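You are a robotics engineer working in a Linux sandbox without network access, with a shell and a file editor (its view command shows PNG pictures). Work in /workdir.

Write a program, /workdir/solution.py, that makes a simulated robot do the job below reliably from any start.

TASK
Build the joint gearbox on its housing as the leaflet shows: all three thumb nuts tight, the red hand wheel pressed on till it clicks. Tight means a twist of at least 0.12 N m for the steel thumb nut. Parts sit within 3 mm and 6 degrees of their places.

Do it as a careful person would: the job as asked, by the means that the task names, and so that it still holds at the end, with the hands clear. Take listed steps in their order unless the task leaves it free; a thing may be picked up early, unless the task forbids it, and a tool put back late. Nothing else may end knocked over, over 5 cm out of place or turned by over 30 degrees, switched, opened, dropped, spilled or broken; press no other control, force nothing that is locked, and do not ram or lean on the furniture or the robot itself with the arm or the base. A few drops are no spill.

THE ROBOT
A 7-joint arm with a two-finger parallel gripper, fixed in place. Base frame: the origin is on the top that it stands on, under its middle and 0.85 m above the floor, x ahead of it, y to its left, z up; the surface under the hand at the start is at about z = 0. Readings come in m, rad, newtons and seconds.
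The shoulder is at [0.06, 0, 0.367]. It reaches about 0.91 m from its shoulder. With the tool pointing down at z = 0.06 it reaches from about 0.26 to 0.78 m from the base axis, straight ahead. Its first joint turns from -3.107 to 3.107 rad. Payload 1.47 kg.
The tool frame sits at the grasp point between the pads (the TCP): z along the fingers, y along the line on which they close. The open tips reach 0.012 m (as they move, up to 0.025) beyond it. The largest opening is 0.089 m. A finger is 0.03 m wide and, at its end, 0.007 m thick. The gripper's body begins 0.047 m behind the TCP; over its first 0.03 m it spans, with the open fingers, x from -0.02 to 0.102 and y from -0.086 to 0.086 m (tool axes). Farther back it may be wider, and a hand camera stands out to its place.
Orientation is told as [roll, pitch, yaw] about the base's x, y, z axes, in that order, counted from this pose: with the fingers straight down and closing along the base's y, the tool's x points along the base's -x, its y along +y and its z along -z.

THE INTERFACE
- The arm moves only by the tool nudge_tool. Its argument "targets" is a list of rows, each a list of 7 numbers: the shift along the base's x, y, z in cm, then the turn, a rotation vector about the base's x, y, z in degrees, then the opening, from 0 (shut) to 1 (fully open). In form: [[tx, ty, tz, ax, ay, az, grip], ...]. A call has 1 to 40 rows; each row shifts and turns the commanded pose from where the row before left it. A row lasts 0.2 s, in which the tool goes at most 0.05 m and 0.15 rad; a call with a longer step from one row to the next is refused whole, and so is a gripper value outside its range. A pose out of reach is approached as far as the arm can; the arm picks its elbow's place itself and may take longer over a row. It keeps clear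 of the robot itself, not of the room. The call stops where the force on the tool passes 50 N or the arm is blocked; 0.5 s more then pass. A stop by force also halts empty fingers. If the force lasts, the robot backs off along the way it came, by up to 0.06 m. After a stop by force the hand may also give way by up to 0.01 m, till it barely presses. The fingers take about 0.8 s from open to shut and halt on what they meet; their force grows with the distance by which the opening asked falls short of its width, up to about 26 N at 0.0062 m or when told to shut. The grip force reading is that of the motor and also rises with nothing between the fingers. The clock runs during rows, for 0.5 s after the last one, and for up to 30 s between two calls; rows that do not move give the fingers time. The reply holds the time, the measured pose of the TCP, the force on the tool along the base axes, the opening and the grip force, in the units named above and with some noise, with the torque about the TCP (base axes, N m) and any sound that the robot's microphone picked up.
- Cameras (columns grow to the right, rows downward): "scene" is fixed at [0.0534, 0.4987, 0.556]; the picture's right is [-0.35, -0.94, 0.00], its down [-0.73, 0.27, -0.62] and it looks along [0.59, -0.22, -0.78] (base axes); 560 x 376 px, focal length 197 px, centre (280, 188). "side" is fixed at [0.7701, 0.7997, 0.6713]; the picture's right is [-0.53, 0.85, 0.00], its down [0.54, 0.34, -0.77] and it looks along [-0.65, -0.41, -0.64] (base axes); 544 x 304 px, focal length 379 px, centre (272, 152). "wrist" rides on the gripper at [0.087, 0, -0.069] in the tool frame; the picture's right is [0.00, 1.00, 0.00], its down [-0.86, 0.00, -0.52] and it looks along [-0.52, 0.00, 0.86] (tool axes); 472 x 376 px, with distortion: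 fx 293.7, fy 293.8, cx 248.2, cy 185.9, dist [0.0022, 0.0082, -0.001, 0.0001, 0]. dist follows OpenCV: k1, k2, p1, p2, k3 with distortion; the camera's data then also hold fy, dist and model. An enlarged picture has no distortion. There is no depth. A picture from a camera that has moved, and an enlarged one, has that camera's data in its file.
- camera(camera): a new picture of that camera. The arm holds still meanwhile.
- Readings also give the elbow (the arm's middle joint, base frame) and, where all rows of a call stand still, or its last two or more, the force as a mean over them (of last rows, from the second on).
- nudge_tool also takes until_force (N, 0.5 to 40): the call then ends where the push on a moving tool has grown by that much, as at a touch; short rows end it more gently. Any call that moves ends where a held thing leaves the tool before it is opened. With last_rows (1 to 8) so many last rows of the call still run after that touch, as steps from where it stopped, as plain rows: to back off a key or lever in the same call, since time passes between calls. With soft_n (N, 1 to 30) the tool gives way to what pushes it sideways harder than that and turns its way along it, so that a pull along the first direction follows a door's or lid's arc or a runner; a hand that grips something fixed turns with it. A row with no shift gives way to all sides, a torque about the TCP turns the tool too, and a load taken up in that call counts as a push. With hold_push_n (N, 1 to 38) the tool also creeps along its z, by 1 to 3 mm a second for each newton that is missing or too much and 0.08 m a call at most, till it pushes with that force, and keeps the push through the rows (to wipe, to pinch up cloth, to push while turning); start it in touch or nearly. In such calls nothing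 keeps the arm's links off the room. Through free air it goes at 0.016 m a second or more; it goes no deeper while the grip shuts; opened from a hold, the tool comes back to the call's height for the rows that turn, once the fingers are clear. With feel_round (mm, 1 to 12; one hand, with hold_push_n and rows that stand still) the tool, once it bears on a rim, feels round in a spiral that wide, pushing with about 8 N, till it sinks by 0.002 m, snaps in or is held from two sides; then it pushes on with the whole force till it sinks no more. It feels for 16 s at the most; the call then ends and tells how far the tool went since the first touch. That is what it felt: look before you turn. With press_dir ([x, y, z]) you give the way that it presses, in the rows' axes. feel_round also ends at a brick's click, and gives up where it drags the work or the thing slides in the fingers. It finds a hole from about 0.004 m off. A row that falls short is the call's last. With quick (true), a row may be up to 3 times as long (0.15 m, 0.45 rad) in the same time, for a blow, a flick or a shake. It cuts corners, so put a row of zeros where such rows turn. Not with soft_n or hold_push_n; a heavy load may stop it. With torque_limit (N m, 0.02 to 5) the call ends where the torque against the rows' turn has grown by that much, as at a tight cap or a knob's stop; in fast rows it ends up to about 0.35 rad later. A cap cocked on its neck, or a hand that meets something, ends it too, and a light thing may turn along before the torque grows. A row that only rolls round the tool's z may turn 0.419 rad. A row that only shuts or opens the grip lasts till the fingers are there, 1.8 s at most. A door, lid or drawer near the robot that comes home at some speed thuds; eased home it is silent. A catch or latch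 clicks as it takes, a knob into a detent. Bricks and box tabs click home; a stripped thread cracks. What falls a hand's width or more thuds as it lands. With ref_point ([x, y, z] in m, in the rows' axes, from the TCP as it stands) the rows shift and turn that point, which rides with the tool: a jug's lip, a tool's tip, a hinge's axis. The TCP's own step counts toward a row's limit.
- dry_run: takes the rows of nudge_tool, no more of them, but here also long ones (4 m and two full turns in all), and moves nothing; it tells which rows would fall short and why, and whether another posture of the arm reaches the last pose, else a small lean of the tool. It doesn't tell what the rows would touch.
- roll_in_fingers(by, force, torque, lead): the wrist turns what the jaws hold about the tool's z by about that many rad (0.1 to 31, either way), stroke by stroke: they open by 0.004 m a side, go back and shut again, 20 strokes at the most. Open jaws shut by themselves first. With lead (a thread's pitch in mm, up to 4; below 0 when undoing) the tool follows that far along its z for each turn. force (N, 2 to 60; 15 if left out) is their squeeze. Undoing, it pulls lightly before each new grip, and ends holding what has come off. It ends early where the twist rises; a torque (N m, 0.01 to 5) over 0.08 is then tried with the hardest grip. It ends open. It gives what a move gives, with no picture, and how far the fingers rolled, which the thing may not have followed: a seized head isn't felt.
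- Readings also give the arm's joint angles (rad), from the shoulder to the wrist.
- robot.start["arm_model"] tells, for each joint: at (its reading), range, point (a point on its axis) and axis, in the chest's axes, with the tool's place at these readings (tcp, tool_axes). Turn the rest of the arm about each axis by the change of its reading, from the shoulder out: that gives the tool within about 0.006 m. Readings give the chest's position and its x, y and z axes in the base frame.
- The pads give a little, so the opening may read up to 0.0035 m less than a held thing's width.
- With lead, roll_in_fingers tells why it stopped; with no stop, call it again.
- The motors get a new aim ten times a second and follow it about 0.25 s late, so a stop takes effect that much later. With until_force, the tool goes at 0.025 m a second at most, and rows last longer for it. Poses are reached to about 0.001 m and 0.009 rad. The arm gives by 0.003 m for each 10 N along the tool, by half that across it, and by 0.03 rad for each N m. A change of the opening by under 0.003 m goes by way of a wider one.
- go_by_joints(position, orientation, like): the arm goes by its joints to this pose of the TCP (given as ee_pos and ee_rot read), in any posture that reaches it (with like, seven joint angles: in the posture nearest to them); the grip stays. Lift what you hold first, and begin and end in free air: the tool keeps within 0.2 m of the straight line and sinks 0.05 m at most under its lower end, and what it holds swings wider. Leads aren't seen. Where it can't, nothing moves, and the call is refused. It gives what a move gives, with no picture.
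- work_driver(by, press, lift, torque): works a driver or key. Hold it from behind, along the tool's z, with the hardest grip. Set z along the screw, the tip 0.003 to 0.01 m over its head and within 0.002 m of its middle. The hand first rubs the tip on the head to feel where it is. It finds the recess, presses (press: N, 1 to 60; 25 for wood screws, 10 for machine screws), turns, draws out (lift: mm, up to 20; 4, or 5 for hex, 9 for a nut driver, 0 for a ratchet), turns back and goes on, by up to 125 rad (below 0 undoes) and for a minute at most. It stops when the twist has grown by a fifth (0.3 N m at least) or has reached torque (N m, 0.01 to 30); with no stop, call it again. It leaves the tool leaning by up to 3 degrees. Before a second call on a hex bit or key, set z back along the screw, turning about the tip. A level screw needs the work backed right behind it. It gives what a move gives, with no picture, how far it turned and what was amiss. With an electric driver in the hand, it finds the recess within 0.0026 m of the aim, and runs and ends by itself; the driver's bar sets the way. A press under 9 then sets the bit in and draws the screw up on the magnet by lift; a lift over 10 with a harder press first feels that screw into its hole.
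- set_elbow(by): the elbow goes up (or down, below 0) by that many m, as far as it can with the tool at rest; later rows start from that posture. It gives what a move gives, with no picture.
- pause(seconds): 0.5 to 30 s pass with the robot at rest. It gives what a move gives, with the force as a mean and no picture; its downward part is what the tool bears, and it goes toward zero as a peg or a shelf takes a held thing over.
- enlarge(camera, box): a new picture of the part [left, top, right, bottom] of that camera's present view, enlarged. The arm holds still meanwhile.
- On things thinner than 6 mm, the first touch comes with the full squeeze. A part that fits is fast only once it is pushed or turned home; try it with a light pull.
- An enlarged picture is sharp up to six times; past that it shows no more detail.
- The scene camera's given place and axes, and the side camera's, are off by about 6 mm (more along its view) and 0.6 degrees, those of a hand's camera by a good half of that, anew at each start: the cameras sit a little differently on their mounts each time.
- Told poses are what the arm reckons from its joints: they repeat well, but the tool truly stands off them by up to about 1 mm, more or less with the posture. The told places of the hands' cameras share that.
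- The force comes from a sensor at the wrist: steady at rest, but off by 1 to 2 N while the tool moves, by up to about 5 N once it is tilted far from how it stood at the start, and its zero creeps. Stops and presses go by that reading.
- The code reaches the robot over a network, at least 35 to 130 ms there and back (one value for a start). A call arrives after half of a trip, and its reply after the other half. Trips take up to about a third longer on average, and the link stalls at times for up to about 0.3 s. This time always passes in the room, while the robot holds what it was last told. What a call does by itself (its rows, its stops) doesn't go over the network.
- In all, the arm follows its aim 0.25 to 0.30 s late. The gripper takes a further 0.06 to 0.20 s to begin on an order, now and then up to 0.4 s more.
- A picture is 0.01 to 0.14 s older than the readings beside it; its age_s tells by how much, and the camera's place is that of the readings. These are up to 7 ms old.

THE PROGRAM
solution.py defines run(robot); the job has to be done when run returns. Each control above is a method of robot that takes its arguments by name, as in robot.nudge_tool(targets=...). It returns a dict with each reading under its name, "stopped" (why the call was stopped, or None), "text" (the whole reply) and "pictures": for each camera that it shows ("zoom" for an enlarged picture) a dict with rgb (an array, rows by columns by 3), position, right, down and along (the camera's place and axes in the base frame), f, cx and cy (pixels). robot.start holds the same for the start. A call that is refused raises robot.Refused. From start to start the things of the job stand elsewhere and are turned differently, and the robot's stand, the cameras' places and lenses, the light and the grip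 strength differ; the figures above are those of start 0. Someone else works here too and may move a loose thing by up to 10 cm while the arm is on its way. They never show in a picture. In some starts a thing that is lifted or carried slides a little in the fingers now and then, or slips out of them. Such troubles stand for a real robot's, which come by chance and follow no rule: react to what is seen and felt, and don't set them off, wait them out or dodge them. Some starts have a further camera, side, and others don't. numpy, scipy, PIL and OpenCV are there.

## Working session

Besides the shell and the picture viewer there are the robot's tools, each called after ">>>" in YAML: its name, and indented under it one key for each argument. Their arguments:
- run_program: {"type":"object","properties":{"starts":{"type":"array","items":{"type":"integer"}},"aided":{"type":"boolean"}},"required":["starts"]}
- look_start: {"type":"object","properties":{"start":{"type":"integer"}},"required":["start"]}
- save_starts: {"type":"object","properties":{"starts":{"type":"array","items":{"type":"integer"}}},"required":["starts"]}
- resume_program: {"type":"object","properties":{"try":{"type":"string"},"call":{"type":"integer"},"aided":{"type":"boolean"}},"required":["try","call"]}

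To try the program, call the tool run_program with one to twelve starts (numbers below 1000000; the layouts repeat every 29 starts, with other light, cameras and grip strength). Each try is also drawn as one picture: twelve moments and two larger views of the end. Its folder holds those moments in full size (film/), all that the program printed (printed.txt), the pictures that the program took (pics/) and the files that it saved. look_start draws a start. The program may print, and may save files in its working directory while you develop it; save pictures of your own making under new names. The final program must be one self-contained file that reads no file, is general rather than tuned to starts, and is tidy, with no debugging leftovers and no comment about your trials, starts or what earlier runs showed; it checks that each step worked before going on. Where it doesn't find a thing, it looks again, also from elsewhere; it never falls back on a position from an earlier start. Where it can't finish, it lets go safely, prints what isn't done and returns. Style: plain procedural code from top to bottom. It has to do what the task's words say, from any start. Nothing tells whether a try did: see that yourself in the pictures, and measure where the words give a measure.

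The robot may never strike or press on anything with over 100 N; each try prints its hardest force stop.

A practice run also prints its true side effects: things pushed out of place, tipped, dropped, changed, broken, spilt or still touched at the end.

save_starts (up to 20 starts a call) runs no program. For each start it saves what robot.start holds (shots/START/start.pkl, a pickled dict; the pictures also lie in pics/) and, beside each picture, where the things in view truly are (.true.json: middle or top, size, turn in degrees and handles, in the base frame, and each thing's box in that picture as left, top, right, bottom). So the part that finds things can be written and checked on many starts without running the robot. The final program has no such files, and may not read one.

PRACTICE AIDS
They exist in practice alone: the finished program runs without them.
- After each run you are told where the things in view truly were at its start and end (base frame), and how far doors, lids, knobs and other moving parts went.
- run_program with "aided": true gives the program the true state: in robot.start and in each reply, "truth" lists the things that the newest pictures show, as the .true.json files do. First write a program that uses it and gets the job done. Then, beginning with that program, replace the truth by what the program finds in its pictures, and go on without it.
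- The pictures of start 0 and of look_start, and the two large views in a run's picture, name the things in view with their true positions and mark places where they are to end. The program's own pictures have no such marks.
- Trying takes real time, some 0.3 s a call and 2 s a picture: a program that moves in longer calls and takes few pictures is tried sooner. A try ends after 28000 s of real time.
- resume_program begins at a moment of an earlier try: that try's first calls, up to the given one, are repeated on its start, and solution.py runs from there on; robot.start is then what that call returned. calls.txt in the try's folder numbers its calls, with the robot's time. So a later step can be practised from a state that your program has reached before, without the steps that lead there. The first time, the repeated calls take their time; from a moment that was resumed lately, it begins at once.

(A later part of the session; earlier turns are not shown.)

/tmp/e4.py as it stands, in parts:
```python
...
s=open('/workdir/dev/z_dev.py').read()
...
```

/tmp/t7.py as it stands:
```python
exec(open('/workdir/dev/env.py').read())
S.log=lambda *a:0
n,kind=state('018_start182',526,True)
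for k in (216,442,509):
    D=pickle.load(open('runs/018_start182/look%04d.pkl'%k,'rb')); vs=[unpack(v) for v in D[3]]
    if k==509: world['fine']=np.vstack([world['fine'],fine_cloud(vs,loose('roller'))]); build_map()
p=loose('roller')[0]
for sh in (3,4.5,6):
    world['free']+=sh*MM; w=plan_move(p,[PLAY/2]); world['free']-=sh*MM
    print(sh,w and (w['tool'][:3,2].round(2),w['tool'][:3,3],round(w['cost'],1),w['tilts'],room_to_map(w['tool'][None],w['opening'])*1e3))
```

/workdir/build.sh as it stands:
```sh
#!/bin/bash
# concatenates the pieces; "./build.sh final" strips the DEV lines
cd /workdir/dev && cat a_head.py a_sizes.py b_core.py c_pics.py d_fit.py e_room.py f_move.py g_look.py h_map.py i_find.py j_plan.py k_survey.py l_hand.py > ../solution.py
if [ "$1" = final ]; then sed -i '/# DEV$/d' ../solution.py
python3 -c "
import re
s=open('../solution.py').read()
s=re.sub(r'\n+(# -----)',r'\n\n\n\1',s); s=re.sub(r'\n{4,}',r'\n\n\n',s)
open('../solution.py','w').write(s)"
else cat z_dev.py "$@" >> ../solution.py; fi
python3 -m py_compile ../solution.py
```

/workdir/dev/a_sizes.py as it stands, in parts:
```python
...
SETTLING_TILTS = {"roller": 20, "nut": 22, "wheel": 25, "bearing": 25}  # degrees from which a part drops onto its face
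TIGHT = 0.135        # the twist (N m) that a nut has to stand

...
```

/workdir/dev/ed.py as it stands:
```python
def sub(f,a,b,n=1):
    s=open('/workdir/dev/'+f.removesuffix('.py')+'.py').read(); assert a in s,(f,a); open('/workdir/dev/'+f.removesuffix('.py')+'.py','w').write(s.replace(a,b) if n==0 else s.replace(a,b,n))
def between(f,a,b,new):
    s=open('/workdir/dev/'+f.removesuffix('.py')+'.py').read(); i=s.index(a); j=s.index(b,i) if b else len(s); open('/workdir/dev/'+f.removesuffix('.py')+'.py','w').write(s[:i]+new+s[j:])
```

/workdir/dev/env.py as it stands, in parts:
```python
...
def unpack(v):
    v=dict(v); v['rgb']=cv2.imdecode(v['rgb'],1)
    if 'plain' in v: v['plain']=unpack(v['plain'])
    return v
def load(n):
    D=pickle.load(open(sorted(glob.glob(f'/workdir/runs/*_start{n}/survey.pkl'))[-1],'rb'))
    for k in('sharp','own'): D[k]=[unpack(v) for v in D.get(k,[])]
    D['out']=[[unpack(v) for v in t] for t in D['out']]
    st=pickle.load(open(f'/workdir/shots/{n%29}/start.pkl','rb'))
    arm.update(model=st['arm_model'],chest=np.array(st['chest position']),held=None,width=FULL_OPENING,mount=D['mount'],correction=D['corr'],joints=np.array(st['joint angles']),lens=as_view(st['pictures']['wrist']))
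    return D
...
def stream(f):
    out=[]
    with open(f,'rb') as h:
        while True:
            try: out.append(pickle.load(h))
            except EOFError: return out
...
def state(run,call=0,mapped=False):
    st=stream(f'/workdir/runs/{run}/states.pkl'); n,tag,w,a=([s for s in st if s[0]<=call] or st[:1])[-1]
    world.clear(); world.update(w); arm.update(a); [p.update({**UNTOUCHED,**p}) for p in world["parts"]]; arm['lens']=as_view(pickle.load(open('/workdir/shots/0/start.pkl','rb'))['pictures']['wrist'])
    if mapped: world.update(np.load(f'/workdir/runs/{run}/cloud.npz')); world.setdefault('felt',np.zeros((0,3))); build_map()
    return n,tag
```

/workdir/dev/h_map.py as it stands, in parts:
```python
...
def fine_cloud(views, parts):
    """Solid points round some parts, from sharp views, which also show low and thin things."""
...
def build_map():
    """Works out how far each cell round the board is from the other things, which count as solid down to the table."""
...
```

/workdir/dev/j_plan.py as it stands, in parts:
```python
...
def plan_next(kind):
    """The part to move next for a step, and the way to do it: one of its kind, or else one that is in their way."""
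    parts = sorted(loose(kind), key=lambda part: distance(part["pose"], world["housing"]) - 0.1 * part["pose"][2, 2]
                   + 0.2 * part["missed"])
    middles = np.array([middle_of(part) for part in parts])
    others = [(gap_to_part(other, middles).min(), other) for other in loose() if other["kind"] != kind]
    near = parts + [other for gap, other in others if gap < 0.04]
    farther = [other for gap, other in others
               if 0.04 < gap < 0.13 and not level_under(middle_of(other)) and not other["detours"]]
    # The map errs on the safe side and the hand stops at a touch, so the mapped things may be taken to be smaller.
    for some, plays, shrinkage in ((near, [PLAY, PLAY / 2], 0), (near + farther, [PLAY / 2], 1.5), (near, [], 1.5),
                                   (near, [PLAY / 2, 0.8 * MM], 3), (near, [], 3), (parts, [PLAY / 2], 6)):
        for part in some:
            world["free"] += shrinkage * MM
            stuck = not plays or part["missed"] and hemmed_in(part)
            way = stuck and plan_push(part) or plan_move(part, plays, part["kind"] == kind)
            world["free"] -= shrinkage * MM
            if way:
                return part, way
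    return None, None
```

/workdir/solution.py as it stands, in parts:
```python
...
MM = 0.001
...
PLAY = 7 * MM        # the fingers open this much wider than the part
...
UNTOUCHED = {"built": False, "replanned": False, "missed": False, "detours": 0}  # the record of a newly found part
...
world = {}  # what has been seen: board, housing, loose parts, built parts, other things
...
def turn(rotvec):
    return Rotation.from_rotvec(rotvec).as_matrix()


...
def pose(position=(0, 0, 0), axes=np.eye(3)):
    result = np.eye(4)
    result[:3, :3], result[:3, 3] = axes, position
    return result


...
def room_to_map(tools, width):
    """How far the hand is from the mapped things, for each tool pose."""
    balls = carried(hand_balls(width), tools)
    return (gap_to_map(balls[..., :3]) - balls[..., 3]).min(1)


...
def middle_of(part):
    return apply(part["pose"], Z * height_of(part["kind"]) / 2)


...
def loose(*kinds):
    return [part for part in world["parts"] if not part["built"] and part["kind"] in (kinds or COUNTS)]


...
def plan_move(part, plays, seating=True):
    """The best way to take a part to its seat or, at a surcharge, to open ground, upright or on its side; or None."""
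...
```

View /tmp/m3.png

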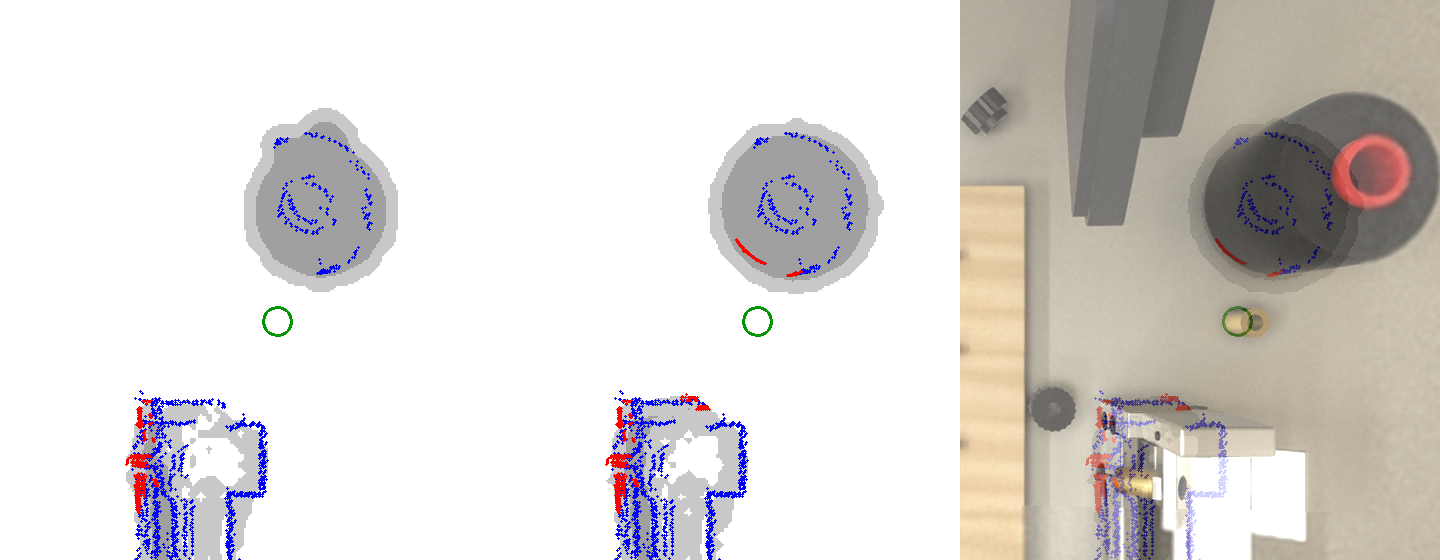

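```bash
cd /workdir && sed -i 's/for sh in (3,4.5,6)/for sh in (6,7,8,9)/; s#plan_move(p,\[PLAY/2\])#plan_move(p,[PLAY/2,.8*MM])#' /tmp/t7.py && cat >> /tmp/t7.py <<'E'
for call in (1200,1348,1368,1388):
    st=[s for s in stream('/workdir/runs/018_start182/states.pkl') if s[0]<=call][-1]
    state('018_start182',call,True)
    if not loose('roller'):
        world['parts'].append({**UNTOUCHED,'kind':'roller','pose':pose([.467,.595,.012],turn(X*.6))@pose(-Z*.01)})
    p=loose('roller')[0]
    for sh in (8,):
        world['free']+=sh*MM; w=plan_move(p,[PLAY/2,.8*MM]); world['free']-=sh*MM
        print('phantom',middle_of(p),sh,w and (w['tool'][:3,2].round(2),round(w['cost'],1),w['tilts'],room_to_map(w['tool'][None],w['opening'])*1e3))
E
python3 /tmp/t7.py; sed -n '/^def identify/,/^def fit_board/p' solution.py | grep -v "# DEV"; grep -n "^UNTOUCHED" -B2 -A2 solution.py
```

```text
6 None
7 (array([ 0.22,  0.84, -0.5 ]), array([0.202, 0.811, 0.029]), np.float64(10.4), None, array([-7.904]))
8 (array([ 0.22,  0.84, -0.5 ]), array([0.202, 0.81 , 0.03 ]), np.float64(9.1), None, array([-7.607]))
9 (array([ 0.22,  0.84, -0.5 ]), array([0.202, 0.811, 0.029]), np.float64(7.7), None, array([-8.12]))
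phantom [0.467 0.595 0.012] 8 (array([ 0.56, -0.12, -0.82]), np.float64(5.1), None, array([-2.785]))
phantom [0.467 0.595 0.012] 8 (array([ 0.56, -0.12, -0.82]), np.float64(5.1), None, array([-2.785]))
phantom [0.468 0.595 0.012] 8 (array([ 0.15,  0.01, -0.99]), np.float64(3.7), None, array([-2.866]))
phantom [0.467 0.595 0.011] 8 (array([ 0.45,  0.02, -0.89]), np.float64(9.0), (1.5707963267948966, 1.5707963267948966), array([-6.017]))
def identify(kind, place, views):
    """The pose of a part near a place and how well it fits; a part that all but stands level is taken to do so."""
    views = cut_outs(views, kind, place)
    if len(views) < 2:
        return np.eye(4), 0.0

    def afloat(frame):
        rims = apply(frame, rim_points(kind))
        return abs(min(gap_to_ground(rims).min(),
                       *(gap_to_part(other, rims).min() for other in world["fixed"] + world["parts"])))

    def rated(frame, score):
        return frame, rating(kind, frame, views, score) - 25 * max(0, afloat(frame) - 2.5 * MM)

    half, slack = Z * height_of(kind) / 2, [0.01] * 3 + [0.5] * 3
    spins = turn(np.outer(around(4 if kind == "shaft" else 1), Z))
    frame, score = rated(*best_spin(kind, rough_poses(kind, place, views, spins)[0], views, LEVEL))
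    if score < 0.78 and (score > 0.15 or kind == "shaft") or kind in FLAT:
        most = 30 if kind in FLAT else 90 if kind in TWO_FACED else 180
        roughs = []
        for tilt in np.arange(15, most + 1, 15) * DEG:
            turns = [turn(side * tilt) @ spin for side in radial(around(1 + int(22 * np.sin(tilt)))) for spin in spins]
            roughs += rough_poses(kind, place, views, turns)[:2]
        fits = [rated(*fit(edges_for(kind), rough, views, np.array([2.5, 2, 1.5, 1]) * MM, slack, pivot=half))
                for rough in roughs]
        leaning, rival = rated(*best_spin(kind, max(fits, key=lambda entry: entry[1])[0], views, slack))
        if rival > score + 0.02 and angle_between(leaning[:3, 2], Z) > (3 if kind in FLAT else 8) * DEG:
            frame, score = leaning, rival
    if kind in TWO_FACED and frame[2, 2] < 0:
        frame = flipped(kind, frame)
    return right_way_round(kind, frame, views) if kind in ("wheel", "nut") and score > 0.4 else frame, score


def spot_parts(views, places, wanted):
    """Adds to the known parts those that the views show among a grid of places, up to the wanted counts."""
    plain = [view["plain"] for view in views]
    seen = np.array([shows(view, places[:, :, 3].reshape(-1, 3)).reshape(*places.shape[:2], 1) for view in plain])
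    beside = np.abs(apply(inverse(world["board"]), places)[..., :2]).max(-1) > FLOOR_RADIUS
    seen = seen & (places[..., 2] > np.where(beside, level_under(places), FLOOR_TOP - 5 * MM if world["parts"] else 1))
    for kind, count in wanted.items():
        found = []
        spots = likely_places(kind, plain, places, seen) if count else np.zeros((0, 3))
        tall = other_things(world["rough"], max(2 * radius_of(kind), height_of(kind)) + 12 * MM, 8 * MM)
        spots = spots[cKDTree(tall[:, :2]).query(spots[:, :2])[0] > 6 * MM]
        rivals = world["parts"] if COUNTS[kind] > 1 else loose()  # the single parts go round the built ones
        for part in rivals:
            spots = spots[gap_to_part(part, spots) > 3 * MM]
        for place in spots[:count + (14 if kind in TWO_FACED else 1 if kind in FLAT else 5)]:
            frame, score = identify(kind, place, views)
            score -= 0.12 * sum(distance(frame, doubt) < 0.01 for doubt in world["doubts"])
            score -= 0.15 * any(gap_to_part(part, place[None])[0] < 3 * MM for part in built())
            found.append({"kind": kind, "pose": frame, "score": score, **UNTOUCHED})
            if sum(part["score"] > 0.72 for part in found) >= count:
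                break
        for part in sorted(found, key=lambda entry: -entry["score"]):
            apart = all(gap_to_part(other, middle_of(part)[None])[0] > 3 * MM for other in rivals)
            if count and apart and part["score"] > 0.4:
                world["parts"].append(part)
                count -= 1


def fit_board(views):
99-SWERVES = {"bearing": ((15, 21), (0, -2)), "roller": ((2, 7, 13, 17), (0, 0.6, 0.6, 0))}
100-
101:UNTOUCHED = {"built": False, "replanned": False, "missed": False, "detours": 0}  # the record of a newly found part
102-
103-arm = {}    # the robot, its model and its latest readings
```

```bash
cd /workdir && sed -n '/^def clear_above/,/^# ---/p' solution.py | grep -v "# DEV"
```

```text
def clear_above(tool):
    """A tool pose, raised as far as it takes for the hand to be well clear of the mapped things."""
    tools = np.array([shifted(tool, Z * rise) for rise in np.linspace(0, 0.09, 7)])
    return tools[np.minimum(room_to_map(tools, arm["width"]), 0.014).argmax()]


def swing_over(tool, joints):
    """Takes the tool to a pose in free air, on a way round the known things. Tells whether it got there."""
    start = arm["joints"]
    middle = radial((start[0] + joints[0]) / 2)
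    between = pose(arm["shoulder"] * [1, 1, 0] + 0.38 * middle,
                   turn(Z * ((start[0] + joints[0] - start[6] - joints[6]) / 2 + np.pi)) @ TOOL_DOWN)
    ways = [[]]
    for rise in (0.04, 0.10, 0.20):
        found, reached = postures([shifted(arm["tool"], Z * rise), shifted(between, Z * (0.12 + rise)),
                                   shifted(tool, Z * rise)])
        ways += [list(found[use]) for use in ([0], [2], [1], [0, 2], [0, 1], [1, 2], [0, 1, 2]) if reached[use].all()]
    best, margin = (-np.inf, None), 0.009 if arm["held"] else 0.013
    for way in ways:
        stops = [start, *way, joints]
        path = np.vstack([np.linspace(a, b, 2 + int(np.abs(b - a).max() / 0.025)) for a, b in zip(stops, stops[1:])])
        left = room(path)
        places = forward(path)[0][:, :3, 3]
        wanted = np.min([left[end] + 0.15 * np.linalg.norm(places - places[end], axis=1) for end in (0, -1)], 0)
        best = max(best, ((left - np.minimum(wanted, margin)).min(), way), key=lambda entry: entry[0])
        if best[0] > -MM:
            break
    return best[0] > -0.85 * margin and all(swing(stop) for stop in best[1]) and swing(joints, tool)


def travel(tool, joints):
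    """Takes the tool to a pose, straight up and down where mapped things are near. Tells whether it got there."""
    risen, entry = clear_above(arm["aim"]), clear_above(tool)
    if distance(risen, arm["aim"]):
        glide(risen, speed=0.08)
    if not distance(entry, tool):
        return swing_over(tool, joints)
    return swing_over(entry, solve_joints(entry[None], [joints])[0][0]) and glide(entry) and feel_to(tool)


# ---------------------------------------------------------------- taking pictures
```

```bash
cd /workdir && cat > /tmp/e.py <<'E'
exec(open('/workdir/dev/ed.py').read())
between('j_plan.py','    # The map errs on the safe side','        for part in some:','''    sure = [part for part in parts if part["score"] > SURE]
    # The map errs on the safe side and the hand stops at a touch, so the mapped things may be taken to be smaller.
    for some, plays, shrinkage in ((near, [PLAY, PLAY / 2], 0), (near + farther, [PLAY / 2], 1.5), (near, [], 1.5),
                                   (near, [PLAY / 2, 0.8 * MM], 3), (near, [], 3),
                                   (sure, [PLAY / 2], 5.5), (sure, [PLAY / 2], 8.5)):
''')
sub('i_find.py','part["score"] > 0.72','part["score"] > SURE')
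sub('a_sizes.py','''TIGHT = 0.135 ''','''SURE = 0.72          # the score over which a part that was found is beyond doubt
TIGHT = 0.135 ''')
E
python3 /tmp/e.py && ./build.sh && cat > /tmp/t9.py <<'E'
exec(open('/workdir/dev/env.py').read())
S.log=lambda *a:0
n,kind=state('018_start182',526,True)
D=pickle.load(open('runs/018_start182/look0509.pkl','rb')); vs=[unpack(v) for v in D[3]]
world['fine']=np.vstack([world['fine'],fine_cloud(vs,loose('roller'))]); build_map()
t=time.time(); p,w=plan_next('roller'); print(p['kind'],p['score'],w['cost'],w['tilts'],w['back'],time.time()-t)
E
python3 /tmp/t9.py; python3 dev/t_odd.py 018_start181 018_start176 018_start190 018_start184 018_start175| grep -E "^  (617|658|614|544|649|205) " | cut -c1-700;  grep -A22 "^614|" runs/018_start176/log.txt | sed -E 's/ +/ /g' | cut -c1-160 | head -24
```

```text
roller 0.8614539616038001 8.082923610574303 None [-0.008 -0.029  0.017] 30.45146632194519
  617 NUT(79,191,28) t90 STAGE 22 l82 s7 c8.9 close.91 g22.0 <oints allow a turn about the tool's z of: [2.094, -4.538] / stopp> LOOKED for nut [0.33 0.53 0 ] 0.13 4 ['n' 0.83 [329 524 29] 90]
  658 NUT(64,163,28) t90 l68 s23 c3.2 close.87 g22.0 h.73(0,0,3|-0,-1,-0) o8.3 h.76 o8.5 <out of reach, approached as far as the arm can: row 1 (row 1: the> FELT7.8 seat.79:7.0 s6:2,33,28,19 seat.86:0.2 cam6.1 cam-0.3 legs3.0:-10.0 legs1.3:-6.5
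  614 NUT(98,321,7) t0 l30 s30 c6.5 close.70 g21.5 h.91(2,-0,0|0,-25,0)
  544 NUT(-55,379,7) t0 l52 s52 c4.2 close.81 g20.7 h.88(-2,-0,-1|0,11,-0) o12.7 h.89 o12.7 FELT4.9 seat.87:1.3 seat.85:1.3  tight way -3.8 1 seat.87:1.6 s1:-6,26,26,22 seat.86:0.7 cam1.2 legs4.1:-0.5 legs3.9:-0.5
  649 WHEEL(48,330,17) t42 l15 s57 c3.6 close.85 g33.7 h.48(1,-0,-4|-0,-16,-0)
  205 DISC(-187,4,10) t0 l0 s0 c0.9 close.94 g40.8 h.90 o11.9 h.94 o11.7 FELT-0.4 tu2.69 tu1.47 tu1.47 tu1.28 tu1.47 tu1.49 tu1.38 tu1.39 tu0.72 seat.96:0.0 m0.7
614|2051 seat nut 0.88 [-0.08 -0.1 0.21] [-0.11 -0.29 0.05] misfit 0.0
614|2057 NUT [ 98.04 321.04 7. ] tilt 0 lean 30 slant 30 cost 6.5
619|2074 close nut 0.70 0.72 [0.15 1.22 0. ] [-0. 0. 0.]
622|2080 grip 21.5 of 21.6 [-0.02 1.66 -0.19] [ 0.1 -0.65 -0.51]
626|2095 hold nut 0.91 [ 2.11 -0.37 0.2 ] [ 0.25 -25.09 0.34] w 20.9
631|2111 send {'until_force': 3} err [ 0.42 -0.23 6.56] F [-0.2 0.6 0.2] w 20.9 joints allow a turn about the tool's z of: [2.793, -4.538] / stopped in row 8: t
633|2116 NUT [-99.64 129.87 25. ] tilt 0 lean 0 slant 0 cost 0.1
637|2121 close nut 0.89 0.82 [-0.4 -0.39 -0. ] [-0. -0. -0.]
640|2127 grip 21.5 of 21.6 [-0.09 0.61 0.24] [ 0.23 0.16 -0.23]
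644|2132 hold nut 0.86 [-0.02 -0.06 -0.07] [-0.08 0.96 0.01] w 21.5
645|2133 sight 0.89 [0.29 0.07 0.05] z 38.5 yaw 0.07 d [ 3.02 -0.14] 0.5 s [ 0.09 -0.24] 0.2 b [3.42 0.44] 90.4
647|2139 over 5.7 [-0.63 -0.28] [-0.6 0.1 1.2]
650|2144 sight 0.95 [ 0.2 -0.23 0.02] z 38.5 yaw 0.04 d [ 3.03 -0.15] 0.5 s [ 0.03 -0.24] 0.2 b [3.42 0.44] 90.4
651|2145 seat nut 0.87 [-0.11 -0.14 6.32] [ 0.22 -0.46 0.04] misfit 0.0
655|2152 sight 0.87 [-0.24 0.27 -0.2 ] z 38.3 yaw 0.03 d [ 3.07 -0.13] 0.5 s [ 0.28 -0.33] 0.2 b [3.42 0.44] 90.4
658|2185 stroke 0 z 5.7 j 2.33 w 21.5 [0.02] [-2.9 -0.9 1.3]
660|2221 stroke 1 z 4.9 j 2.72 w 20.9 [-0.01] [-0.4 -1.1 2.6]
662|2254 stroke 2 z 3.4 j 2.74 w 21.2 [0.01] [-2.8 -0.9 0.5]
664|2290 stroke 3 z 2.5 j 2.75 w 21.2 [-0.02] [-1.2 -0.6 0.3]
666|2329 stroke 4 z 1.6 j 2.74 w 21.2 [0.] [-2.8 -1.5 0.3]
668|2369 stroke 5 z 0.9 j 2.75 w 21.2 [0.02] [-3.2 -0.9 0.1]
670|2405 send {'torque_limit': 0.15} err [-0.35 -0.31 0.52] F [ 0.3 0.2 -0.1] w 20.9 joints allow a turn about the tool's z of: [2.269, -5.236] / stopped in row
673|2423 stroke 6 z 0.3 j 1.19 w 21.5 [-0.1 0.23 0.25 0.24] [-0.3 0.6 0. ]
676|2431 sight 0.95 [-0.19 0.29 0.03] z 38.4 yaw -0.06 d [ 3.03 -0.14] 0.5 s [ 0.05 -0.23] 0.2 b [3.42 0.44] 90.4
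```

```bash
cd /workdir && awk -F'|' '$1>=582 && $1<=680' runs/018_start181/log.txt | sed -E 's/joints allow a turn[^/]*\///; s/ +/ /g' | cut -c1-260 | head -30; cat runs/01[5-8]*/log.txt | grep HEARD | sed -E 's/^[0-9|]+ +//; s/[0-9.]+//g' | sort | uniq -c | sort -rn | head
```

```text
582|2023 seat nut 0.88 [-0.08 -0.07 0.71] [-0.22 -0.23 0.03] misfit 0.0
582|2029 NUT [ 30.91 320.15 10.81] tilt 59 STAGE 90 lean 79 slant 23 cost 11.7
586|2041 close nut 0.88 0.82 [-0.4 0.03 -0.14] [1.17 0.63 1.61]
588|2045 send {'until_force': 8} err [ 0.07 -0.93 1.14] F [-0.1 0.1 -0.1] w 27.3 stopped in row 9: the force on the tool changed by as much as was asked; the commanded pose now lies on the row's line, as far along as the tool got
588|2045 TOUCHED known -0.6 mapped 0.4 [ 15.42 342.56 18.72]
589|2048 grip 23.2 of 24.0 [-0.41 -0.17 -0.21] [-0.03 -1.23 2.14]
594|2067 send {'until_force': 3} err [ 0.08 0.38 17.64] F [-0.5 0. 0.3] w 0.0 stopped in row 1: the held thing left the tool; the commanded pose is now the measured one
617|2114 still [] 0
617|2124 LOOKED for nut [0.34 0.55 0. ] 0.07 4 [('n', 0.87, array([344., 552., 29.]), 89)]
617|2128 NUT [ 79.94 191.8 28.82] tilt 90 STAGE 22 lean 82 slant 7 cost 8.9
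621|2139 close nut 0.91 0.79 [-0.13 -0.17 0.16] [-1.04 0.85 -0.19]
624|2145 grip 22.0 of 21.6 [-0.53 -0.09 0.08] [ 0.01 -0. -0.14]
627|2153 send {} err [ 0.7 -17.4 -9.5] F [-1.5 -0.1 -0.9] w 0.0 stopped in row 14: the held thing left the tool; the commanded pose is now the measured one
628|2154 rows [ 1.5 1.16 -0.37 1.11 -0.2 1.28 1.29] [ 1.44 1.27 0. 0.98 -0.94 1.52 2.34]
658|2197 still [] 0
658|2204 LOOKED for nut [0.33 0.53 0. ] 0.13 4 [('n', 0.83, array([329., 524., 29.]), 90)]
658|2209 NUT [ 64.05 163.53 28.79] tilt 90 lean 68 slant 23 cost 3.2
662|2223 close nut 0.87 0.84 [-0.25 -0.31 0.06] [-0.13 0.44 0.21]
665|2231 grip 22.0 of 21.6 [-0.77 -0.43 1.62] [0.01 0.45 0.21]
667|2246 rows [ 0.62 1.38 0.77 0.83 -0.16 2.15 -2.47] [ 0.93 1.26 0. 0.82 0.37 2.19 -2.78]
668|2248 rows [ 0.66 1.48 0.74 0.73 -0.19 2.14 -2.51] [ 0.94 1.36 0. 0.74 0.37 2.16 -2.79]
670|2251 hold nut 0.73 [0.04 0.03 2.56] [-0.13 -1.25 -0.01] w 22.0
671|2253 sight 0.93 [-0.58 -0.63 -0.29] z 37.5 yaw -0.04 d [ 2.55 -0.07] 0.6 s [-0.1 -0.04] 6.3 b [3.1 0.13] 0.0
673|2263 send {'until_force': 8} err [0.51 0.41 2.79] F [1.2 1.8 7.8] w 22.0 joints allow a turn about the tool's z of: [5.934, -0.524]
673|2263 over 8.3 [0.51 0.41] [1.2 1.8 7.8]
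675|2271 hold nut 0.76 [-0.04 -0.06 -0.24] [-0. -2.22 -0. ] w 22.0
676|2275 sight 0.94 [ 0.09 -0.08 0.08] z 37.6 yaw -0.02 d [ 2.57 -0.12] 0.6 s [ 0.06 -0.22] 6.3 b [3.1 0.13] 0.0
678|2286 send {'until_force': 8} err [ 0.13 -0.24 2.97] F [3.5 6.5 5.3] w 22.0 joints allow a turn about the tool's z of: [5.76, -0.524]
678|2286 over 8.5 [ 0.13 -0.24] [3.5 6.5 5.3]
679|2397 send {'hold_push_n': 8, 'feel_round': 2, 'press_dir': [0, 0, -1]} err [-0.37 -0.04 2.57] F [4.25 1.46 8.61] w 22.0 out of reach, approached as far as the arm can: row 1 (row 1: the arm is stretched; short by 0.0 m and 0.0 rad) / the tool went since th
     33 HEARD ['heard: snap']
      1 HEARD ['heard: thud']
```

```bash
cd /workdir && ./build.sh final && mkdir -p old/dev_019 && cp dev/*.py old/dev_019/ && grep -c "DEV" solution.py; awk 'length>120' solution.py | wc -l; python3 -m pyflakes solution.py 2>&1 | head -3; diff runs/017_start146/solution.py solution.py; python3 -c "
import random; random.seed(19); L=list(range(29)); random.shuffle(L); S=[l+29*random.randrange(8,3000) for l in L]; print(S[:12],L[:12]); print(S[12:24],L[12:24]); print(S[24:],L[24:])"
```

```text
0
0
python3.13: No module named pyflakes
90a91
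> SURE = 0.72          # the score over which a part that was found is beyond doubt
1187c1188
<             if sum(part["score"] > 0.72 for part in found) >= count:
---
>             if sum(part["score"] > SURE for part in found) >= count:
1471a1473,1481
> def handy_first(part, frames):
>     """Poses of a lying part, those first in which the hand has room to take it again aslant from over its top."""
>     width, aslant = 2 * radius_of(part["kind"]), turn(Y * 55 * DEG) @ TOOL_DOWN
>     tools = np.array([pose(middle_of({**part, "pose": frame}), turn(Z * np.arctan2(frame[1, 2], frame[0, 2])) @ aslant)
>                       for frame in frames])
>     costs = pose_costs(pose(Z * 0.012) @ tools @ pose(-Z * fingertip(width)), Z * HOVER, width + PLAY, part)[0]
>     return frames[np.argsort(costs > 1, kind="stable")]
> 
> 
1476c1486
<     options = [(0, None)] * seating + [(detour, upright_tilts(kind))] + [(detour + 1.5, LYING)] * (kind not in FLAT)
---
>     options = [(0, None)] * seating + [(detour, upright_tilts(kind))] + [(1.5 * detour, LYING)] * (kind not in FLAT)
1543a1554
>     sure = [part for part in parts if part["score"] > SURE]
1546c1557,1558
<                                    (near, [PLAY / 2, 0.8 * MM], 3), (near, [], 3)):
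---
>                                    (near, [PLAY / 2, 0.8 * MM], 3), (near, [], 3),
>                                    (sure, [PLAY / 2], 5.5), (sure, [PLAY / 2], 8.5)):
1924d1935
<     kind = part["kind"]
1926c1937,1938
<     goal = carry(resting_poses(kind, arm["hold"], spots, tilts), HOVER - 4 * MM)
---
>     goals = resting_poses(part["kind"], arm["hold"], spots, tilts)
>     goal = carry(handy_first(part, goals) if spots and tilts == LYING else goals, HOVER - 4 * MM)
[64659, 54348, 46386, 8968, 11929, 49458, 2223, 12006, 69011, 86709, 50516, 47284] [18, 2, 15, 7, 10, 13, 19, 0, 20, 28, 27, 14]
[52524, 78438, 35745, 68029, 59893, 19057, 75902, 48511, 27880, 65001, 68707, 13047] [5, 22, 17, 24, 8, 4, 9, 23, 11, 12, 6, 26]
[24856, 46590, 22993, 16676, 16232] [3, 16, 25, 1, 21]
```

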